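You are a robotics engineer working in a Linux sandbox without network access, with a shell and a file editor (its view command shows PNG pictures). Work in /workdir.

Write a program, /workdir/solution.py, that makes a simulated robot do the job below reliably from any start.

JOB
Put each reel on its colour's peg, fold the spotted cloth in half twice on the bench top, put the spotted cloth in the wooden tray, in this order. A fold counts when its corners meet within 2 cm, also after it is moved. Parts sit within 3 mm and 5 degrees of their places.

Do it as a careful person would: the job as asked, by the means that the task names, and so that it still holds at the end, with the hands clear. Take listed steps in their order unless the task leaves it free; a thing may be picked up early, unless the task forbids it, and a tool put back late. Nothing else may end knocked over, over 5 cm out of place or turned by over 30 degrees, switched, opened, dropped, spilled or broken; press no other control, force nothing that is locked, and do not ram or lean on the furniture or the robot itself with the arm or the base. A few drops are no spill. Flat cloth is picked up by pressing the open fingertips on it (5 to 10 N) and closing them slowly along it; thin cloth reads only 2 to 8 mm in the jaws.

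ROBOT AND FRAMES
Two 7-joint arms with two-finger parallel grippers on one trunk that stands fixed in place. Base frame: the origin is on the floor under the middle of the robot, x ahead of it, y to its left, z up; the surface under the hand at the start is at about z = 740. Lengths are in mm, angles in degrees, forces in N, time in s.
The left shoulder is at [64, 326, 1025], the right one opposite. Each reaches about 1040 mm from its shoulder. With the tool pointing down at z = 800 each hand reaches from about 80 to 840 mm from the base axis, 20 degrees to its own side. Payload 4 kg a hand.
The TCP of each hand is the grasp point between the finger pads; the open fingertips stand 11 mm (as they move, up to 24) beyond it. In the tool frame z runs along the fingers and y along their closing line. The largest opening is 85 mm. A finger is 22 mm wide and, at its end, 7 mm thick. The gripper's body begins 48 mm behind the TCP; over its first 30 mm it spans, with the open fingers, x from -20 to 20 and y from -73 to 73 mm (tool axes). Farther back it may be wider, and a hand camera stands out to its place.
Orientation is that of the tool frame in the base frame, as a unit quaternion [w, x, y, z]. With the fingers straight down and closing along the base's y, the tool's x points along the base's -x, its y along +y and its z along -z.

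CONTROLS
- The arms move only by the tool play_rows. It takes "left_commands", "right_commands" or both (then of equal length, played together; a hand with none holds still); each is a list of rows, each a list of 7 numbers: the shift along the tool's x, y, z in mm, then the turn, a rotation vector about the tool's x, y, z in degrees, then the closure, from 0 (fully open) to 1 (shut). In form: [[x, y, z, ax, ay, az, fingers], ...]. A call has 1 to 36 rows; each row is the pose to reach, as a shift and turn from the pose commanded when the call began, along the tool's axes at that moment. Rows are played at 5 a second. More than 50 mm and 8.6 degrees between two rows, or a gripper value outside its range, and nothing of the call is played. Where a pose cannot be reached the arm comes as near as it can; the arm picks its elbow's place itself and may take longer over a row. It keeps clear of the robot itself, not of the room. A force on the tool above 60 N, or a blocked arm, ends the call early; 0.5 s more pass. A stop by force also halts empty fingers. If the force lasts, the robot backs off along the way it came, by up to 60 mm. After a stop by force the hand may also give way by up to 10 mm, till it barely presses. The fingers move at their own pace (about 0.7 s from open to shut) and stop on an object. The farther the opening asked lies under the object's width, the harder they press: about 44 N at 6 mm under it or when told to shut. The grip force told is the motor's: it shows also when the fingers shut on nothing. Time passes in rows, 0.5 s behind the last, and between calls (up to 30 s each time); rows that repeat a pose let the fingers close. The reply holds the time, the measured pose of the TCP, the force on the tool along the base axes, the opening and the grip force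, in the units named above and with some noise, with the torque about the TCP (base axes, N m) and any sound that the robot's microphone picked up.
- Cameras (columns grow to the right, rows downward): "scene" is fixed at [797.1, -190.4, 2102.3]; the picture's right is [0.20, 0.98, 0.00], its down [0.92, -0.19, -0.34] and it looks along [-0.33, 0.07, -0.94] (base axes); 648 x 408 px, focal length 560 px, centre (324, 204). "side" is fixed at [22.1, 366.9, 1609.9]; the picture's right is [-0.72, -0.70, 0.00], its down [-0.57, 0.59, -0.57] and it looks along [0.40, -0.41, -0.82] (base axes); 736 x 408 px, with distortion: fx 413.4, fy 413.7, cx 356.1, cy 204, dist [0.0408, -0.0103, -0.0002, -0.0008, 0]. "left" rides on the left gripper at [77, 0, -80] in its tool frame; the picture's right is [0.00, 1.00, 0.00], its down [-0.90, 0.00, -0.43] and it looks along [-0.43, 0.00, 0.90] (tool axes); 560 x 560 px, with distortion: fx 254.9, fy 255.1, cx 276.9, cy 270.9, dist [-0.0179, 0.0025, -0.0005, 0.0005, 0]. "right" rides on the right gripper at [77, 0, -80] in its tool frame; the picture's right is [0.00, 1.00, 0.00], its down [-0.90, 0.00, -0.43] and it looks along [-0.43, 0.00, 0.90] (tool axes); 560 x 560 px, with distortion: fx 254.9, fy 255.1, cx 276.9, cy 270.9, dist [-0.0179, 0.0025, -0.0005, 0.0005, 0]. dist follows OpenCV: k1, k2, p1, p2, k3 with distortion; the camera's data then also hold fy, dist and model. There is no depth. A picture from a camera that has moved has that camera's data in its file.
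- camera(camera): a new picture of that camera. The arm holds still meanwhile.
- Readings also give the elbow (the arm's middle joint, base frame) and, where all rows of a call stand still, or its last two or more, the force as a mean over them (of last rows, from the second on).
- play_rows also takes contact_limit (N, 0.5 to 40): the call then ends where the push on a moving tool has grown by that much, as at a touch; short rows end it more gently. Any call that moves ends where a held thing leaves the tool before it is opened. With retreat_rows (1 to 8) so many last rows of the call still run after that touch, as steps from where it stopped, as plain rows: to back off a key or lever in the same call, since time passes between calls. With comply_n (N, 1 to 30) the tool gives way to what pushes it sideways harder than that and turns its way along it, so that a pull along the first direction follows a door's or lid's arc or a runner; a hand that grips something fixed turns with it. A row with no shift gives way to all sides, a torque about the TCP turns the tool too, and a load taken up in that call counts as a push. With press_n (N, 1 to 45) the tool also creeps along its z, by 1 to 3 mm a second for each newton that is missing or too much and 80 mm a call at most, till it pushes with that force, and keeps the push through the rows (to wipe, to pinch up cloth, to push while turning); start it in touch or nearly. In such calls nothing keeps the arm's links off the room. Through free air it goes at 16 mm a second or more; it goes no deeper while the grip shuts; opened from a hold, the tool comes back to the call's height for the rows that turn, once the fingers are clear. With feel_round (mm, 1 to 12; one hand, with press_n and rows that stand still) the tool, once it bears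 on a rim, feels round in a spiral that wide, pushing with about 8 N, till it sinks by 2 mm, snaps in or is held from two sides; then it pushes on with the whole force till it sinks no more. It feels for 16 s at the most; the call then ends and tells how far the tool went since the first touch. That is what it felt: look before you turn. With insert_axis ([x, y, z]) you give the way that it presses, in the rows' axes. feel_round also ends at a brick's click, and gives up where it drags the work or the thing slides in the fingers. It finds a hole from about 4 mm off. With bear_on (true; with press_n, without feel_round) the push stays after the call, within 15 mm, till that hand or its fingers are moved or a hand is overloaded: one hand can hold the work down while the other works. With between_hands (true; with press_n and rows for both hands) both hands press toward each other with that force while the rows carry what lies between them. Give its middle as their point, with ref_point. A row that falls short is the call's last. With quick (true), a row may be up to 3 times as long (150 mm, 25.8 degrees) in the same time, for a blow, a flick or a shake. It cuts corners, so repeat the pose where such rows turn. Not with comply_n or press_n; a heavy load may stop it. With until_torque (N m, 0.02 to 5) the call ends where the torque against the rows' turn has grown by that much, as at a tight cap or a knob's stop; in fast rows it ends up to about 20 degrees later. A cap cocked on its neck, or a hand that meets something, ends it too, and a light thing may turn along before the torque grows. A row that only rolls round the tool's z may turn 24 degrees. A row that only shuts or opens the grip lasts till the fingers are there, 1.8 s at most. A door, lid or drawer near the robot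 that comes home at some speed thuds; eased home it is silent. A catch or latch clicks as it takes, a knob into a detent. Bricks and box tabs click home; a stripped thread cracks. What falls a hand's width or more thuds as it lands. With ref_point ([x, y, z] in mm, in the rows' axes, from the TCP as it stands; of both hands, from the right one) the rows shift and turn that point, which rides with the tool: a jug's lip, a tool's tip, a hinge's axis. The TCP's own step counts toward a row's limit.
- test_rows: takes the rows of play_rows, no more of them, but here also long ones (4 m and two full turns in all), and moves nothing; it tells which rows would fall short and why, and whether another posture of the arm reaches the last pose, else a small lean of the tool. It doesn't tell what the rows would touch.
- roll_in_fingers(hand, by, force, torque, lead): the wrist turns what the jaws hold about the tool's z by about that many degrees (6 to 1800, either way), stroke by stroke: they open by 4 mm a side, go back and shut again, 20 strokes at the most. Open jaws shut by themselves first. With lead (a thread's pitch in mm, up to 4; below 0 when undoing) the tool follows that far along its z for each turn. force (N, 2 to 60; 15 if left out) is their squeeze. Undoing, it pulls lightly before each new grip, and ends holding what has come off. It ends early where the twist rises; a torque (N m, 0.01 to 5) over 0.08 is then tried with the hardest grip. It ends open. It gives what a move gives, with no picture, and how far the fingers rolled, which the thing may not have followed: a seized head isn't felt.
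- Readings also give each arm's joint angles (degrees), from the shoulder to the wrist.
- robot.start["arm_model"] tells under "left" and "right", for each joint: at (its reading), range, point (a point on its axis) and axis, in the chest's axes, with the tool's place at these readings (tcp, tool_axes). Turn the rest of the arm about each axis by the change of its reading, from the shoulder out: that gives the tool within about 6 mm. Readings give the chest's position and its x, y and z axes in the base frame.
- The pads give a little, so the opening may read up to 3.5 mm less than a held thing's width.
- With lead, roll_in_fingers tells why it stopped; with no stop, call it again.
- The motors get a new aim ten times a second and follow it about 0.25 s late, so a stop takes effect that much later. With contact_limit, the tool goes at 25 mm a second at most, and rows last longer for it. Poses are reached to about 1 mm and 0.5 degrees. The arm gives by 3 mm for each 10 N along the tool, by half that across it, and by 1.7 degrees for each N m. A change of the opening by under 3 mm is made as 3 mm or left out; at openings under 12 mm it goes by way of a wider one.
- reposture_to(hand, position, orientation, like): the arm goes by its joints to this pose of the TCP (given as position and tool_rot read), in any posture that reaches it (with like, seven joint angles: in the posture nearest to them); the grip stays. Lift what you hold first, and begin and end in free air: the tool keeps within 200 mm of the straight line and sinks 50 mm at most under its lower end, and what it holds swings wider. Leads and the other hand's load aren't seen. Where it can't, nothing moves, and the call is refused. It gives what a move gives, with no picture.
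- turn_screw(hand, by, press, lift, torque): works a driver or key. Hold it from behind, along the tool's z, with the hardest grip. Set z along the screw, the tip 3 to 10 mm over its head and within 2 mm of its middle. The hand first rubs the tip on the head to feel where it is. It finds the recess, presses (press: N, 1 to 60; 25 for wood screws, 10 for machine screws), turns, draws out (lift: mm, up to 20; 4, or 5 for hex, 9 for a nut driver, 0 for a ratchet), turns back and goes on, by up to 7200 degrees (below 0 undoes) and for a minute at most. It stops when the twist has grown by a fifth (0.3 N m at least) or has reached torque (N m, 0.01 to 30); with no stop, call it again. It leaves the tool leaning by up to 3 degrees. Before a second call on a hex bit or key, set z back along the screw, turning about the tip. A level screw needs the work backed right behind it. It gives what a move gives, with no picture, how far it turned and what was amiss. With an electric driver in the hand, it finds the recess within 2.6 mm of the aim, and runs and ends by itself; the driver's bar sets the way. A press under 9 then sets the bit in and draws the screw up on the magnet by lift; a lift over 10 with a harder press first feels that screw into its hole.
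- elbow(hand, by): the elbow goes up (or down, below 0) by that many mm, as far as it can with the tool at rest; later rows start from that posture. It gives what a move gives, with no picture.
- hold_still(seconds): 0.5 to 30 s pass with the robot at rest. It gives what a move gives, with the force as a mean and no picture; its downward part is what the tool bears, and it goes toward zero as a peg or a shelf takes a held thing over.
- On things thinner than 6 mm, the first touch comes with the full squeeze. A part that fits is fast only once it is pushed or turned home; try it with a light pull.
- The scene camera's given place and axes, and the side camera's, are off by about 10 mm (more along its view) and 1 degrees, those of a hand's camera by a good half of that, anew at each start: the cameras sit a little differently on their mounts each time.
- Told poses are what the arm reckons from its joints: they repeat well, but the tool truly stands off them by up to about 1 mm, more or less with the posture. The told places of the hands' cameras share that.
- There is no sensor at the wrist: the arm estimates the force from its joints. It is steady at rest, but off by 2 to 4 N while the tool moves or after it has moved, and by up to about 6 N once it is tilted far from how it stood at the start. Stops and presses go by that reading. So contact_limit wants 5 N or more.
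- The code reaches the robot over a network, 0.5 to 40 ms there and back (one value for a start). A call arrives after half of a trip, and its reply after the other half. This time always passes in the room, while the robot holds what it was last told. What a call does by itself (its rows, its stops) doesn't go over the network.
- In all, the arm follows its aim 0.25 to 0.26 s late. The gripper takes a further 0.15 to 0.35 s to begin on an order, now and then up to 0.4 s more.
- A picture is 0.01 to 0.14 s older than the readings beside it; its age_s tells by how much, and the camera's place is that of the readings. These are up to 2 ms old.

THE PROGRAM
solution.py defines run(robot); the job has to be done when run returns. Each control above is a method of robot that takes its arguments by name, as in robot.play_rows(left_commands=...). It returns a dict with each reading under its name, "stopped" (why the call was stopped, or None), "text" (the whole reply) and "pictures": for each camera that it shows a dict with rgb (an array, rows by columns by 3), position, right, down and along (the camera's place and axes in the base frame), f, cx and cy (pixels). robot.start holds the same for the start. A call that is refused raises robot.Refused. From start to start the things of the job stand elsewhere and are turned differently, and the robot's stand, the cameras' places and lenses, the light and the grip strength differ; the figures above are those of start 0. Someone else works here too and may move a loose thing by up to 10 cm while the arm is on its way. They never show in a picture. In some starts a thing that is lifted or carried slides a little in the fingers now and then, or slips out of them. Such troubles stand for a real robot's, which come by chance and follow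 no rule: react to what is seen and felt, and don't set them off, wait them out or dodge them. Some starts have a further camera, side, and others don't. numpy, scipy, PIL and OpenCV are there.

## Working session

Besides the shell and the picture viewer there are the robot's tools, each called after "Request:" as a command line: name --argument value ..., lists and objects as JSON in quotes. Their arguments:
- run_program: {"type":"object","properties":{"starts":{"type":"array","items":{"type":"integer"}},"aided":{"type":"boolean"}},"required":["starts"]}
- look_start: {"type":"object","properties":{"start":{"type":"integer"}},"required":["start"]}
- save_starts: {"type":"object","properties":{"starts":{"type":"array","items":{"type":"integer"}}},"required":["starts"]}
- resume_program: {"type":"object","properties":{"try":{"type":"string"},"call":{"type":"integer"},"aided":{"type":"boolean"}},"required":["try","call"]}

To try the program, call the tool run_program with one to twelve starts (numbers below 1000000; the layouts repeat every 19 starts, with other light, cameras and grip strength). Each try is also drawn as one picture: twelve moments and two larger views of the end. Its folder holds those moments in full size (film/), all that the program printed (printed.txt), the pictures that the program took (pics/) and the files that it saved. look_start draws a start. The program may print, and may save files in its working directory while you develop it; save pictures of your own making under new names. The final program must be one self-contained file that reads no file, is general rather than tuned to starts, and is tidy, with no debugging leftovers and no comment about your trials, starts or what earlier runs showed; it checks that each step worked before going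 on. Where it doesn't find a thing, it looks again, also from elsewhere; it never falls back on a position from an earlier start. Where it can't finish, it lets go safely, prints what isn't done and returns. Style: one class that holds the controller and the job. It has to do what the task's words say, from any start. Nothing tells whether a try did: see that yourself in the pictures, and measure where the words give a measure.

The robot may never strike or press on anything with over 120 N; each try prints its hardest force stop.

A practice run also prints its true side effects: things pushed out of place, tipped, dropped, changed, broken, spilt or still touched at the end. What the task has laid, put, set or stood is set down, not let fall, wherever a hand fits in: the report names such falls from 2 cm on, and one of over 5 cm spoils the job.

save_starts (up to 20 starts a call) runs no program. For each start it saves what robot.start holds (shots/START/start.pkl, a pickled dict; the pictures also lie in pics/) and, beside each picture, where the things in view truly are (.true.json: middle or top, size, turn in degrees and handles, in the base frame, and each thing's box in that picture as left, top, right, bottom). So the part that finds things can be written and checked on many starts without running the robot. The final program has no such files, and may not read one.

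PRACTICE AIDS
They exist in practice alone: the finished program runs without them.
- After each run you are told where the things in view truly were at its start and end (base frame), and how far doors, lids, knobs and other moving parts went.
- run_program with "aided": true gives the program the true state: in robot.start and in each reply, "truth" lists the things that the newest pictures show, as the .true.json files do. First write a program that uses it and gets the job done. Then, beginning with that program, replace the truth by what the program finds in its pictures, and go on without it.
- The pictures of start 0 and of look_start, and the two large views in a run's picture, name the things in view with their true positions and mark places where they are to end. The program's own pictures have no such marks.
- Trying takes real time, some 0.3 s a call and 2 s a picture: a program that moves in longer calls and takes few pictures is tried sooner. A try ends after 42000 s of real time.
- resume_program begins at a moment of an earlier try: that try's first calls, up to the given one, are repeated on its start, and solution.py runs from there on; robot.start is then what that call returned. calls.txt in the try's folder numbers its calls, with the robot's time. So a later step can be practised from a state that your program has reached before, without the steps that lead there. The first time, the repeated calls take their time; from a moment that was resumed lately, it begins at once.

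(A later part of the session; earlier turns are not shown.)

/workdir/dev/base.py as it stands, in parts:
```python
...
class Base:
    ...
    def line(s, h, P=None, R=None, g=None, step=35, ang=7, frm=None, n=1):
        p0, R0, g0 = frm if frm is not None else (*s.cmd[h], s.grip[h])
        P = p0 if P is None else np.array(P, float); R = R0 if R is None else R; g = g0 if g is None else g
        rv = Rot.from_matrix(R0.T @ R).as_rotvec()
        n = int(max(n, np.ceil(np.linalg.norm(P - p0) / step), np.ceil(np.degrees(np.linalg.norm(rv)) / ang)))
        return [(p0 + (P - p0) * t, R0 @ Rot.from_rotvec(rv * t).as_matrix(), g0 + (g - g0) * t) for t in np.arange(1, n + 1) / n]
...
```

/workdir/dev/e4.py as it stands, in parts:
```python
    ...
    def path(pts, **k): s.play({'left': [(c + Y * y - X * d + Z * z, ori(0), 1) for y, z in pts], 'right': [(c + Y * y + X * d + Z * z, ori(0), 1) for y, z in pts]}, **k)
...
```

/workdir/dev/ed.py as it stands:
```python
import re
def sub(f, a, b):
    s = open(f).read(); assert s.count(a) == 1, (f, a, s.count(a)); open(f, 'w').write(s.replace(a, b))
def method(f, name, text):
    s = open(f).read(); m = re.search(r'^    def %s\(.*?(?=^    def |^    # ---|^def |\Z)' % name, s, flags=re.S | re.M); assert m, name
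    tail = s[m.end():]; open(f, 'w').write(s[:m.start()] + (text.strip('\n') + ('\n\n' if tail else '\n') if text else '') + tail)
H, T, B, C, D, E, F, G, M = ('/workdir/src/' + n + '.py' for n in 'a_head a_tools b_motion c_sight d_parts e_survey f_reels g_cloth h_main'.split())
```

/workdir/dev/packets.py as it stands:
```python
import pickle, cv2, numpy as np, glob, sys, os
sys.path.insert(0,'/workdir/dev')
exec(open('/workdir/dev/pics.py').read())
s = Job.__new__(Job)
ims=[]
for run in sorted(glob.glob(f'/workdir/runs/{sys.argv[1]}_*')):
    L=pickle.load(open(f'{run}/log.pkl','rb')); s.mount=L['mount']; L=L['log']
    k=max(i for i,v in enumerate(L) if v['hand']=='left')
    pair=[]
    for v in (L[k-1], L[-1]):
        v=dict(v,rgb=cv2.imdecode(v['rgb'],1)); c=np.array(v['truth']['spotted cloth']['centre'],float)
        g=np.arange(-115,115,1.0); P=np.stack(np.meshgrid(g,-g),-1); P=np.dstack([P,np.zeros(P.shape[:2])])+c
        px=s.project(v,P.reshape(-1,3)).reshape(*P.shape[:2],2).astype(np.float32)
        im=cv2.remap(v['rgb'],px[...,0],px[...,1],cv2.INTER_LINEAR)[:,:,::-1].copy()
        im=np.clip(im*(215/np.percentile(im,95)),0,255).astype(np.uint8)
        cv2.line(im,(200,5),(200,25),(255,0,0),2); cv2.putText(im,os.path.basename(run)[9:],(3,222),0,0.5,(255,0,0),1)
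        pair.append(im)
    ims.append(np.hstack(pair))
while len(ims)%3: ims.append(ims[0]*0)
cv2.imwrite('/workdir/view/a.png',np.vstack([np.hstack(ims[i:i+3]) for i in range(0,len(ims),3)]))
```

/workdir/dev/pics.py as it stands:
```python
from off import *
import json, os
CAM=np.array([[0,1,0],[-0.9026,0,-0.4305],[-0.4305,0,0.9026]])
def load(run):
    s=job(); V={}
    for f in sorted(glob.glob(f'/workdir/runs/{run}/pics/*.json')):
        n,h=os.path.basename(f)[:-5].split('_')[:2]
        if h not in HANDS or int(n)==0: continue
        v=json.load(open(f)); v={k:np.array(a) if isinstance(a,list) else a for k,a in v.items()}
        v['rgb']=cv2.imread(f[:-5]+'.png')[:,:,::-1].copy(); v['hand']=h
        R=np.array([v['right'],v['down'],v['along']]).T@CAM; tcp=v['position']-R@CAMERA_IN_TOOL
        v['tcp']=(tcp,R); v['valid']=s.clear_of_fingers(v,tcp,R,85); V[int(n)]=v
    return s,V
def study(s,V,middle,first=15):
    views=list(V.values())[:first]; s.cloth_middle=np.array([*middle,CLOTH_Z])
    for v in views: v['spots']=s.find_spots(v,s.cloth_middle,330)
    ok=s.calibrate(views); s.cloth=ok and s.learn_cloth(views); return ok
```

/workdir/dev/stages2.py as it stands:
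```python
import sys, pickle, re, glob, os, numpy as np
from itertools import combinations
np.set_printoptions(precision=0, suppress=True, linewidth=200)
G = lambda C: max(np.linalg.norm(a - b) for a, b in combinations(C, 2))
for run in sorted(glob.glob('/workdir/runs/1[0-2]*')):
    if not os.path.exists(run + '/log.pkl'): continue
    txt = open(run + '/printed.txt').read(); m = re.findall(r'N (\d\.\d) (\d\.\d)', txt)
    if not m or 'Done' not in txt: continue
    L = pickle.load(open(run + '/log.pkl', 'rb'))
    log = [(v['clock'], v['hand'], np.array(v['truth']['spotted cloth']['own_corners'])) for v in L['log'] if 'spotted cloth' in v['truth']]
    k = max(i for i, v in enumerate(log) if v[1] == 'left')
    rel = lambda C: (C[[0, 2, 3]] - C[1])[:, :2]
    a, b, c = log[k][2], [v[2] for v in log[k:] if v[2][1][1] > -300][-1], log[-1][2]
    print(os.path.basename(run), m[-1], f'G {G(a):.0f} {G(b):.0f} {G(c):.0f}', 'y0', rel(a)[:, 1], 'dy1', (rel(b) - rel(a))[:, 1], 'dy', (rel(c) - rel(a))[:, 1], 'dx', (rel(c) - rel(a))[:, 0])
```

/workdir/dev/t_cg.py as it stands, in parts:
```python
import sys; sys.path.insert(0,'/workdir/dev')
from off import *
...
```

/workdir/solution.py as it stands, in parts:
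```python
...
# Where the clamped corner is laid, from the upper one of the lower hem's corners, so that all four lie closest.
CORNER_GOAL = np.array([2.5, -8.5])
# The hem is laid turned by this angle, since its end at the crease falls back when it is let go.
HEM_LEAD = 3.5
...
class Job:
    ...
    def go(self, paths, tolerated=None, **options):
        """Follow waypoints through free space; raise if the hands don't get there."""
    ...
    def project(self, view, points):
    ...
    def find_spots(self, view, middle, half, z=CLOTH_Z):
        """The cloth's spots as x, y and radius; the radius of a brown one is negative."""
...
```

Request:
run_program --starts '[168,178,156,195,199,188]' --aided true

```text
start 168: the program ran to its end; ended at 374 s after 266 calls; force stops 0; side effects: none; picture: runs/129_start168/film.png
truly, at the start (base frame, mm): red waxed thread reel middle [348.0, 177.0, 769.0], turned -172.0 degrees; yellow waxed thread reel middle [552.0, 195.0, 769.0], turned -90.0 degrees; blue waxed thread reel middle [261.0, 112.0, 754.0], turned -81.0 degrees; green waxed thread reel middle [359.0, 271.0, 754.0], turned -21.0 degrees; black waxed thread reel middle [427.0, 198.0, 769.0], turned 152.0 degrees; spotted cloth middle [478.0, -113.0, 741.0], its own corners [[398.0, 112.0, 750.0], [274.0, -221.0, 741.0], [552.0, -334.0, 741.0], [675.0, 7.0, 742.0]], 100% lying open; bench top top [635.0, -205.0, 740.0], turned -90.0 degrees; sewing tray top [408.0, -497.0, 745.0], turned -89.0 degrees; reel stand middle [435.0, 105.0, 775.0], turned -90.0 degrees; reel board middle [435.0, 150.0, 747.0], turned -90.0 degrees; wooden tray middle [408.0, -497.0, 752.0], turned -89.0 degrees
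truly, at the end (base frame, mm): red waxed thread reel middle [348.0, 178.0, 769.0], turned -172.0 degrees; yellow waxed thread reel middle [552.0, 196.0, 769.0], turned -90.0 degrees; blue waxed thread reel middle [261.0, 112.0, 754.0], turned -81.0 degrees; green waxed thread reel middle [359.0, 271.0, 754.0], turned -21.0 degrees; black waxed thread reel middle [427.0, 199.0, 769.0], turned 153.0 degrees; spotted cloth middle [406.0, -506.0, 750.0], its own corners [[324.0, -422.0, 749.0], [328.0, -434.0, 752.0], [321.0, -431.0, 746.0], [327.0, -432.0, 748.0]], 27% lying open; bench top top [635.0, -205.0, 740.0], turned -90.0 degrees; sewing tray top [408.0, -497.0, 745.0], turned -89.0 degrees; wooden tray middle [408.0, -497.0, 752.0], turned -89.0 degrees; reel stand middle [435.0, 112.0, 771.0], turned -90.0 degrees; reel board middle [435.0, 151.0, 747.0], turned -90.0 degrees; teal t-shirt middle [629.0, -696.0, 772.0], its own corners (two of the hem, then the upper outer ends) [[542.0, -703.0, 742.0], [614.0, -691.0, 741.0], [674.0, -794.0, 741.0], [570.0, -620.0, 741.0]], the middle of its top edge [716.0, -719.0, 742.0], 21% lying open
S 11 2.8 S 9 2.3 Ul F1[[9,2],[10,-7]]~[-2,-8] T[-1,1][-1,0] C 2.4 e[[-2,-4],[-1,3]] b1.7 23 G12[[-10,-7],[-3,-10],[-2,-3]] ~[-9,-3] 24 Ur 24 N 3.2 3.6 23 L[2,-8] G13[[-4,12],[-7,3],[-1,2]] Done.
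wmin 2.0

start 178: the program ran to its end; ended at 318 s after 230 calls; force stops 0; side effects: none; picture: runs/129_start178/film.png
truly, at the start (base frame, mm): red waxed thread reel middle [440.0, 265.0, 754.0], turned -6.0 degrees; yellow waxed thread reel middle [528.0, 189.0, 769.0], turned -165.0 degrees; blue waxed thread reel middle [279.0, 239.0, 760.0], turned 156.0 degrees; green waxed thread reel middle [381.0, 263.0, 754.0], turned 176.0 degrees; black waxed thread reel middle [426.0, 162.0, 769.0], turned 82.0 degrees; spotted cloth middle [489.0, -204.0, 744.0], its own corners [[398.0, 21.0, 741.0], [292.0, -326.0, 742.0], [571.0, -411.0, 746.0], [681.0, -77.0, 742.0]], 100% lying open; bench top top [635.0, -205.0, 740.0], turned -90.0 degrees; sewing tray top [470.0, -455.0, 745.0], turned -87.0 degrees; reel board middle [435.0, 150.0, 747.0], turned -90.0 degrees; reel stand middle [435.0, 110.0, 771.0], turned -90.0 degrees; wooden tray middle [470.0, -455.0, 752.0], turned -87.0 degrees
truly, at the end (base frame, mm): red waxed thread reel middle [440.0, 265.0, 754.0], turned -6.0 degrees; yellow waxed thread reel middle [528.0, 189.0, 769.0], turned -165.0 degrees; blue waxed thread reel middle [279.0, 239.0, 760.0], turned 156.0 degrees; green waxed thread reel middle [381.0, 263.0, 754.0], turned 176.0 degrees; black waxed thread reel middle [426.0, 162.0, 769.0], turned 82.0 degrees; spotted cloth middle [463.0, -468.0, 749.0], its own corners [[377.0, -387.0, 749.0], [381.0, -400.0, 752.0], [373.0, -401.0, 746.0], [378.0, -400.0, 748.0]], 27% lying open; bench top top [635.0, -205.0, 740.0], turned -90.0 degrees; sewing tray top [470.0, -455.0, 745.0], turned -87.0 degrees; wooden tray middle [470.0, -455.0, 752.0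], turned -87.0 degrees; reel stand middle [435.0, 110.0, 771.0], turned -90.0 degrees; reel board middle [435.0, 150.0, 747.0], turned -90.0 degrees; teal t-shirt middle [629.0, -696.0, 772.0], its own corners (two of the hem, then the upper outer ends) [[541.0, -704.0, 742.0], [614.0, -691.0, 741.0], [674.0, -794.0, 741.0], [570.0, -620.0, 741.0]], the middle of its top edge [716.0, -719.0, 742.0], 21% lying open
Ul F1[[6,3],[7,-7]]~[6,-1] T[1,1][0,2] C 2.2 e[[-1,-8],[0,-3]] b1.4 24 G13[[-11,-5],[-1,-10],[0,-5]] ~[-11,-3] 24 Ur 25 N 3.0 3.3 23 L[0,-11] G15[[-4,13],[-8,-1],[-3,0]] Done.
wmin 2.2

start 156: the program ran to its end; ended at 397 s after 274 calls; force stops 0; side effects: none; picture: runs/129_start156/film.png
truly, at the start (base frame, mm): red waxed thread reel middle [382.0, 173.0, 769.0], turned 170.0 degrees; yellow waxed thread reel middle [562.0, 138.0, 754.0], turned 92.0 degrees; blue waxed thread reel middle [313.0, 222.0, 754.0], turned 1.0 degrees; green waxed thread reel middle [332.0, 139.0, 769.0], turned 77.0 degrees; black waxed thread reel middle [225.0, 161.0, 760.0], turned 166.0 degrees; spotted cloth middle [420.0, -163.0, 741.0], its own corners [[348.0, 64.0, 750.0], [211.0, -265.0, 741.0], [486.0, -387.0, 741.0], [620.0, -51.0, 742.0]], 100% lying open; bench top top [585.0, -255.0, 740.0], turned -90.0 degrees; sewing tray top [352.0, -515.0, 745.0], turned -89.0 degrees; reel board middle [385.0, 100.0, 747.0], turned -90.0 degrees; reel stand middle [385.0, 57.0, 775.0], turned -89.0 degrees; wooden tray middle [352.0, -515.0, 752.0], turned -89.0 degrees
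truly, at the end (base frame, mm): red waxed thread reel middle [381.0, 177.0, 769.0], turned 170.0 degrees; yellow waxed thread reel middle [562.0, 138.0, 754.0], turned 92.0 degrees; blue waxed thread reel middle [313.0, 222.0, 754.0], turned 1.0 degrees; green waxed thread reel middle [331.0, 143.0, 769.0], turned 79.0 degrees; black waxed thread reel middle [225.0, 161.0, 760.0], turned 166.0 degrees; spotted cloth middle [346.0, -519.0, 750.0], its own corners [[267.0, -432.0, 747.0], [269.0, -447.0, 752.0], [261.0, -446.0, 746.0], [266.0, -444.0, 747.0]], 27% lying open; bench top top [585.0, -255.0, 740.0], turned -90.0 degrees; sewing tray top [352.0, -515.0, 745.0], turned -89.0 degrees; wooden tray middle [352.0, -515.0, 752.0], turned -89.0 degrees; reel stand middle [386.0, 65.0, 771.0], turned -90.0 degrees; reel board middle [385.0, 105.0, 747.0], turned -90.0 degrees; teal t-shirt middle [579.0, -746.0, 772.0], its own corners (two of the hem, then the upper outer ends) [[492.0, -753.0, 742.0], [564.0, -741.0, 741.0], [624.0, -844.0, 741.0], [520.0, -670.0, 741.0]], the middle of its top edge [666.0, -769.0, 742.0], 21% lying open
S 12 2.5 Ul S 9 2.1 Ul F1[[9,-1],[6,-5]]~[3,-6] T[0,2][-1,2] C 2.5 e[[4,-5],[1,0]] b1.7 25 G14[[-13,-4],[-1,-8],[-4,-4]] ~[-9,-2] 24 Ur 25 N 2.9 3.2 24 L[-1,-2] G16[[-2,15],[-8,1],[-3,3]] Done.
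wmin 2.5

start 195: the program ran to its end; ended at 351 s after 234 calls; force stops 0; side effects: none; picture: runs/129_start195/film.png
truly, at the start (base frame, mm): red waxed thread reel middle [266.0, 134.0, 769.0], turned -95.0 degrees; yellow waxed thread reel middle [543.0, 94.0, 760.0], turned 155.0 degrees; blue waxed thread reel middle [252.0, 218.0, 755.0], turned -180.0 degrees; green waxed thread reel middle [361.0, 220.0, 754.0], turned -11.0 degrees; black waxed thread reel middle [444.0, 145.0, 769.0], turned -90.0 degrees; spotted cloth middle [450.0, -199.0, 741.0], its own corners [[318.0, 7.0, 741.0], [276.0, -354.0, 741.0], [573.0, -397.0, 741.0], [615.0, -37.0, 742.0]], 100% lying open; bench top top [585.0, -255.0, 740.0], turned -90.0 degrees; sewing tray top [329.0, -539.0, 745.0], turned -91.0 degrees; reel board middle [385.0, 100.0, 747.0], turned -90.0 degrees; reel stand middle [385.0, 60.0, 771.0], turned -90.0 degrees; wooden tray middle [329.0, -539.0, 752.0], turned -91.0 degrees
truly, at the end (base frame, mm): red waxed thread reel middle [266.0, 134.0, 769.0], turned -95.0 degrees; yellow waxed thread reel middle [543.0, 94.0, 760.0], turned 155.0 degrees; blue waxed thread reel middle [252.0, 218.0, 755.0], turned -180.0 degrees; green waxed thread reel middle [361.0, 220.0, 754.0], turned -11.0 degrees; black waxed thread reel middle [444.0, 145.0, 769.0], turned -90.0 degrees; spotted cloth middle [334.0, -549.0, 749.0], its own corners [[247.0, -467.0, 748.0], [251.0, -482.0, 753.0], [245.0, -481.0, 746.0], [250.0, -481.0, 748.0]], 27% lying open; bench top top [585.0, -255.0, 740.0], turned -90.0 degrees; sewing tray top [329.0, -539.0, 745.0], turned -91.0 degrees; wooden tray middle [329.0, -539.0, 752.0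], turned -91.0 degrees; reel stand middle [385.0, 60.0, 771.0], turned -90.0 degrees; reel board middle [385.0, 100.0, 747.0], turned -90.0 degrees; teal t-shirt middle [579.0, -746.0, 772.0], its own corners (two of the hem, then the upper outer ends) [[492.0, -753.0, 742.0], [564.0, -741.0, 741.0], [624.0, -844.0, 741.0], [520.0, -670.0, 741.0]], the middle of its top edge [666.0, -769.0, 742.0], 21% lying open
Ul F1[[6,5],[5,-6]]~[4,-6] T[-1,2][-1,2] C 2.3 e[[0,-3],[0,3]] b0.7 26 G13[[-11,-5],[1,-5],[1,0]] ~[-8,-1] 26 Ur 26 N 2.3 4.1 22 L[6,-9] G16[[-4,15],[-6,1],[-1,1]] Done.
wmin 2.0

start 199: the program ran to its end; ended at 307 s after 226 calls; force stops 0; side effects: none; picture: runs/129_start199/film.png
truly, at the start (base frame, mm): red waxed thread reel middle [490.0, 263.0, 769.0], turned 51.0 degrees; yellow waxed thread reel middle [606.0, 226.0, 769.0], turned -14.0 degrees; blue waxed thread reel middle [352.0, 268.0, 769.0], turned 127.0 degrees; green waxed thread reel middle [426.0, 245.0, 769.0], turned -90.0 degrees; black waxed thread reel middle [544.0, 245.0, 769.0], turned -90.0 degrees; spotted cloth middle [543.0, -102.0, 742.0], its own corners [[418.0, 106.0, 741.0], [366.0, -253.0, 741.0], [648.0, -301.0, 753.0], [713.0, 54.0, 742.0]], 100% lying open; bench top top [685.0, -155.0, 740.0], turned -90.0 degrees; sewing tray top [520.0, -401.0, 745.0], turned -80.0 degrees; reel board middle [485.0, 200.0, 747.0], turned -90.0 degrees; reel stand middle [485.0, 160.0, 771.0], turned -90.0 degrees; wooden tray middle [520.0, -401.0, 752.0], turned -80.0 degrees
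truly, at the end (base frame, mm): red waxed thread reel middle [490.0, 263.0, 769.0], turned 51.0 degrees; yellow waxed thread reel middle [606.0, 226.0, 769.0], turned -14.0 degrees; blue waxed thread reel middle [352.0, 268.0, 769.0], turned 127.0 degrees; green waxed thread reel middle [426.0, 245.0, 769.0], turned -90.0 degrees; black waxed thread reel middle [544.0, 245.0, 769.0], turned -90.0 degrees; spotted cloth middle [519.0, -406.0, 749.0], its own corners [[428.0, -331.0, 749.0], [433.0, -342.0, 752.0], [424.0, -346.0, 746.0], [429.0, -345.0, 748.0]], 28% lying open; bench top top [685.0, -155.0, 740.0], turned -90.0 degrees; sewing tray top [520.0, -401.0, 745.0], turned -80.0 degrees; wooden tray middle [520.0, -401.0, 752.0], turned -80.0 degrees; reel stand middle [485.0, 160.0, 771.0], turned -90.0 degrees; reel board middle [485.0, 200.0, 747.0], turned -90.0 degrees; teal t-shirt middle [679.0, -646.0, 772.0], its own corners (two of the hem, then the upper outer ends) [[592.0, -653.0, 742.0], [664.0, -641.0, 741.0], [724.0, -744.0, 741.0], [620.0, -570.0, 741.0]], the middle of its top edge [766.0, -669.0, 742.0], 21% lying open
Ul F1[[6,2],[5,-6]]~[3,-7] T[1,0][0,-1] C 2.3 e[[1,-4],[0,2]] b3.0 25 G15[[-9,-7],[2,-10],[1,-4]] ~[-6,-2] 26 26 N 2.9 3.2 24 L[4,-2] G16[[-5,11],[-9,-4],[-4,-3]] Done.
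wmin 2.3

start 188: the program ran to its end; ended at 301 s after 224 calls; force stops 0; side effects: none; picture: runs/129_start188/film.png
truly, at the start (base frame, mm): red waxed thread reel middle [691.0, 1.0, 760.0], turned 29.0 degrees; yellow waxed thread reel middle [698.0, 137.0, 754.0], turned 93.0 degrees; blue waxed thread reel middle [401.0, 176.0, 769.0], turned -104.0 degrees; green waxed thread reel middle [451.0, 117.0, 769.0], turned 136.0 degrees; black waxed thread reel middle [468.0, 211.0, 754.0], turned 176.0 degrees; spotted cloth middle [559.0, -215.0, 741.0], its own corners [[484.0, 15.0, 750.0], [351.0, -320.0, 741.0], [628.0, -437.0, 741.0], [759.0, -101.0, 742.0]], 100% lying open; bench top top [735.0, -255.0, 740.0], turned -90.0 degrees; sewing tray top [507.0, -560.0, 745.0], turned -88.0 degrees; reel stand middle [535.0, 60.0, 771.0], turned -90.0 degrees; reel board middle [535.0, 100.0, 747.0], turned -90.0 degrees; wooden tray middle [507.0, -560.0, 752.0], turned -88.0 degrees
truly, at the end (base frame, mm): red waxed thread reel middle [691.0, 1.0, 760.0], turned 29.0 degrees; yellow waxed thread reel middle [698.0, 137.0, 754.0], turned 93.0 degrees; blue waxed thread reel middle [401.0, 176.0, 769.0], turned -104.0 degrees; green waxed thread reel middle [451.0, 117.0, 769.0], turned 136.0 degrees; black waxed thread reel middle [468.0, 211.0, 754.0], turned 176.0 degrees; spotted cloth middle [507.0, -567.0, 749.0], its own corners [[418.0, -487.0, 747.0], [423.0, -497.0, 752.0], [418.0, -501.0, 746.0], [423.0, -502.0, 748.0]], 27% lying open; bench top top [735.0, -255.0, 740.0], turned -90.0 degrees; sewing tray top [507.0, -560.0, 745.0], turned -88.0 degrees; wooden tray middle [507.0, -560.0, 752.0],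 turned -88.0 degrees; reel stand middle [535.0, 60.0, 771.0], turned -90.0 degrees; reel board middle [535.0, 100.0, 747.0], turned -90.0 degrees; teal t-shirt middle [729.0, -746.0, 772.0], its own corners (two of the hem, then the upper outer ends) [[641.0, -754.0, 742.0], [714.0, -741.0, 741.0], [774.0, -844.0, 741.0], [670.0, -670.0, 741.0]], the middle of its top edge [816.0, -769.0, 742.0], 21% lying open
Ul F1[[7,1],[7,-6]]~[5,1] T[1,0][0,0] C 2.3 e[[0,-5],[1,1]] b1.6 24 G14[[-11,-5],[1,-6],[3,-1]] ~[-7,-1] 26 25 N 2.9 3.2 24 L[3,-4] G16[[-5,10],[-5,-4],[0,-5]] Done.
wmin 2.3
```

```bash
cd /workdir; python3 dev/packets.py 129; python3 dev/stages2.py | grep ^129
```

```text
129_start156 ('2.9', '3.2') G 15 14 16 y0 [13.  0.  3.] dy1 [ 0.  0. -1.] dy [2. 1. 0.] dx [3. 0. 1.]
129_start168 ('3.2', '3.6') G 13 11 13 y0 [10.  2.  2.] dy1 [-1. -2. -2.] dy [2. 1. 0.] dx [3. 2. 1.]
129_start178 ('3.0', '3.3') G 12 14 15 y0 [11.  0. -1.] dy1 [ 0. -2. -1.] dy [ 2. -1.  1.] dx [1. 1. 2.]
129_start188 ('2.9', '3.2') G 15 16 16 y0 [11. -1. -3.] dy1 [-1. -4. -2.] dy [-1. -3. -2.] dx [1. 2. 2.]
129_start195 ('2.3', '4.1') G 14 15 16 y0 [11. -2. -2.] dy1 [3. 2. 3.] dy [4. 3. 3.] dx [ 1. -1. -1.]
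129_start199 ('2.9', '3.2') G 15 15 16 y0 [ 7. -5. -3.] dy1 [ 1. -1. -1.] dy [4. 1. 0.] dx [2. 0. 0.]
```

View /workdir/view/a.png

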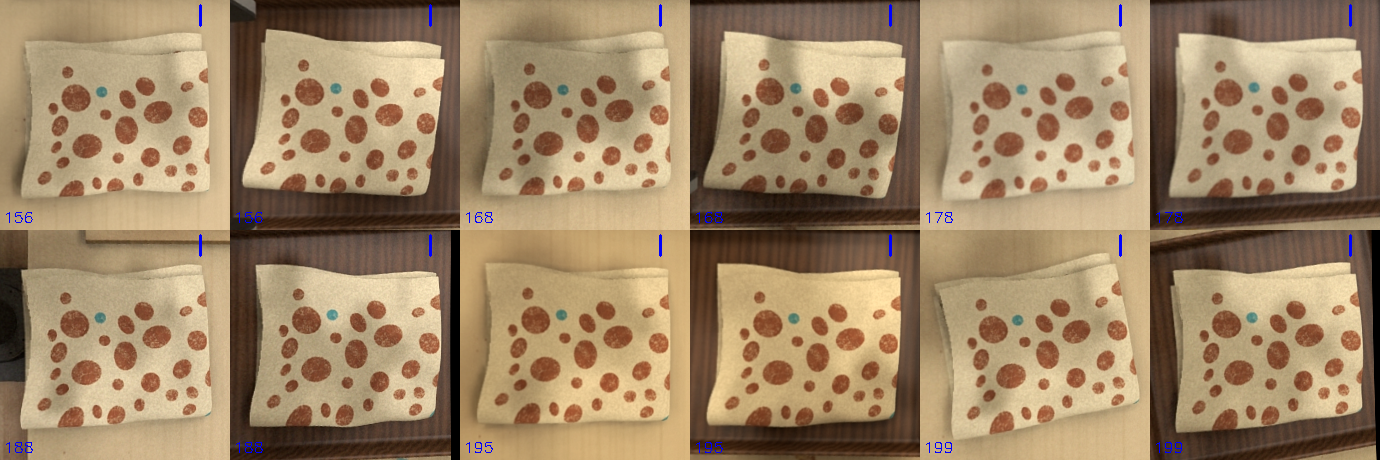

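```bash
cd /workdir; python3 - <<'EOF'
import sys; sys.path.insert(0,'dev')
from ed import *
sub(H,'CORNER_GOAL = np.array([2.5, -8.5])','CORNER_GOAL = np.array([3.5, -11.0])')
sub(H,'# The hem is laid turned by this angle, since its end at the crease falls back when it is let go.','# The angle by which the hem\'s end at the crease leads the clamped one as the hem is laid down.')
EOF
python3 final.py; cp solution.py /tmp/final130.py; wc -l solution.py; awk 'length>120' solution.py | head
cat > dev/packets2.py <<'EOF'
import sys; sys.path.insert(0,'/workdir/dev')
from pics import *
ims=[]
for run in sorted(glob.glob(f'/workdir/runs/{sys.argv[1]}_*')):
    s,V=load(os.path.basename(run)); best=None
    for v in [v for v in V.values() if v['hand']=='right'][-2:]:
        sp=s.find_spots(v,np.array([*v['position'][:2],750]),260,750)
        if best is None or len(sp)>len(best[1]): best=v,sp
    v,sp=best
    if not len(sp): continue
    c=np.array([*sp[:,:2].mean(0),750])+[-5,15,0]
    g=np.arange(-160,160,1.0); P=np.stack(np.meshgrid(g,-g),-1); P=np.dstack([P,np.zeros(P.shape[:2])])+c
    px=s.project(v,P.reshape(-1,3)).reshape(*P.shape[:2],2).astype(np.float32)
    im=cv2.remap(v['rgb'],px[...,0],px[...,1],cv2.INTER_LINEAR)[:,:,::-1].copy()
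    im=np.clip(im*(215/np.percentile(im,95)),0,255).astype(np.uint8)
    cv2.line(im,(300,5),(300,25),(255,0,0),2); cv2.putText(im,os.path.basename(run)[9:],(3,312),0,0.6,(255,0,0),2); ims.append(im)
while len(ims)%4: ims.append(ims[0]*0)
cv2.imwrite('/workdir/view/a.png',np.vstack([np.hstack(ims[i:i+4]) for i in range(0,len(ims),4)]))
EOF
```

```text
unused set()
undefined {'goals'}
self? set() lines 1525
1525 solution.py
```

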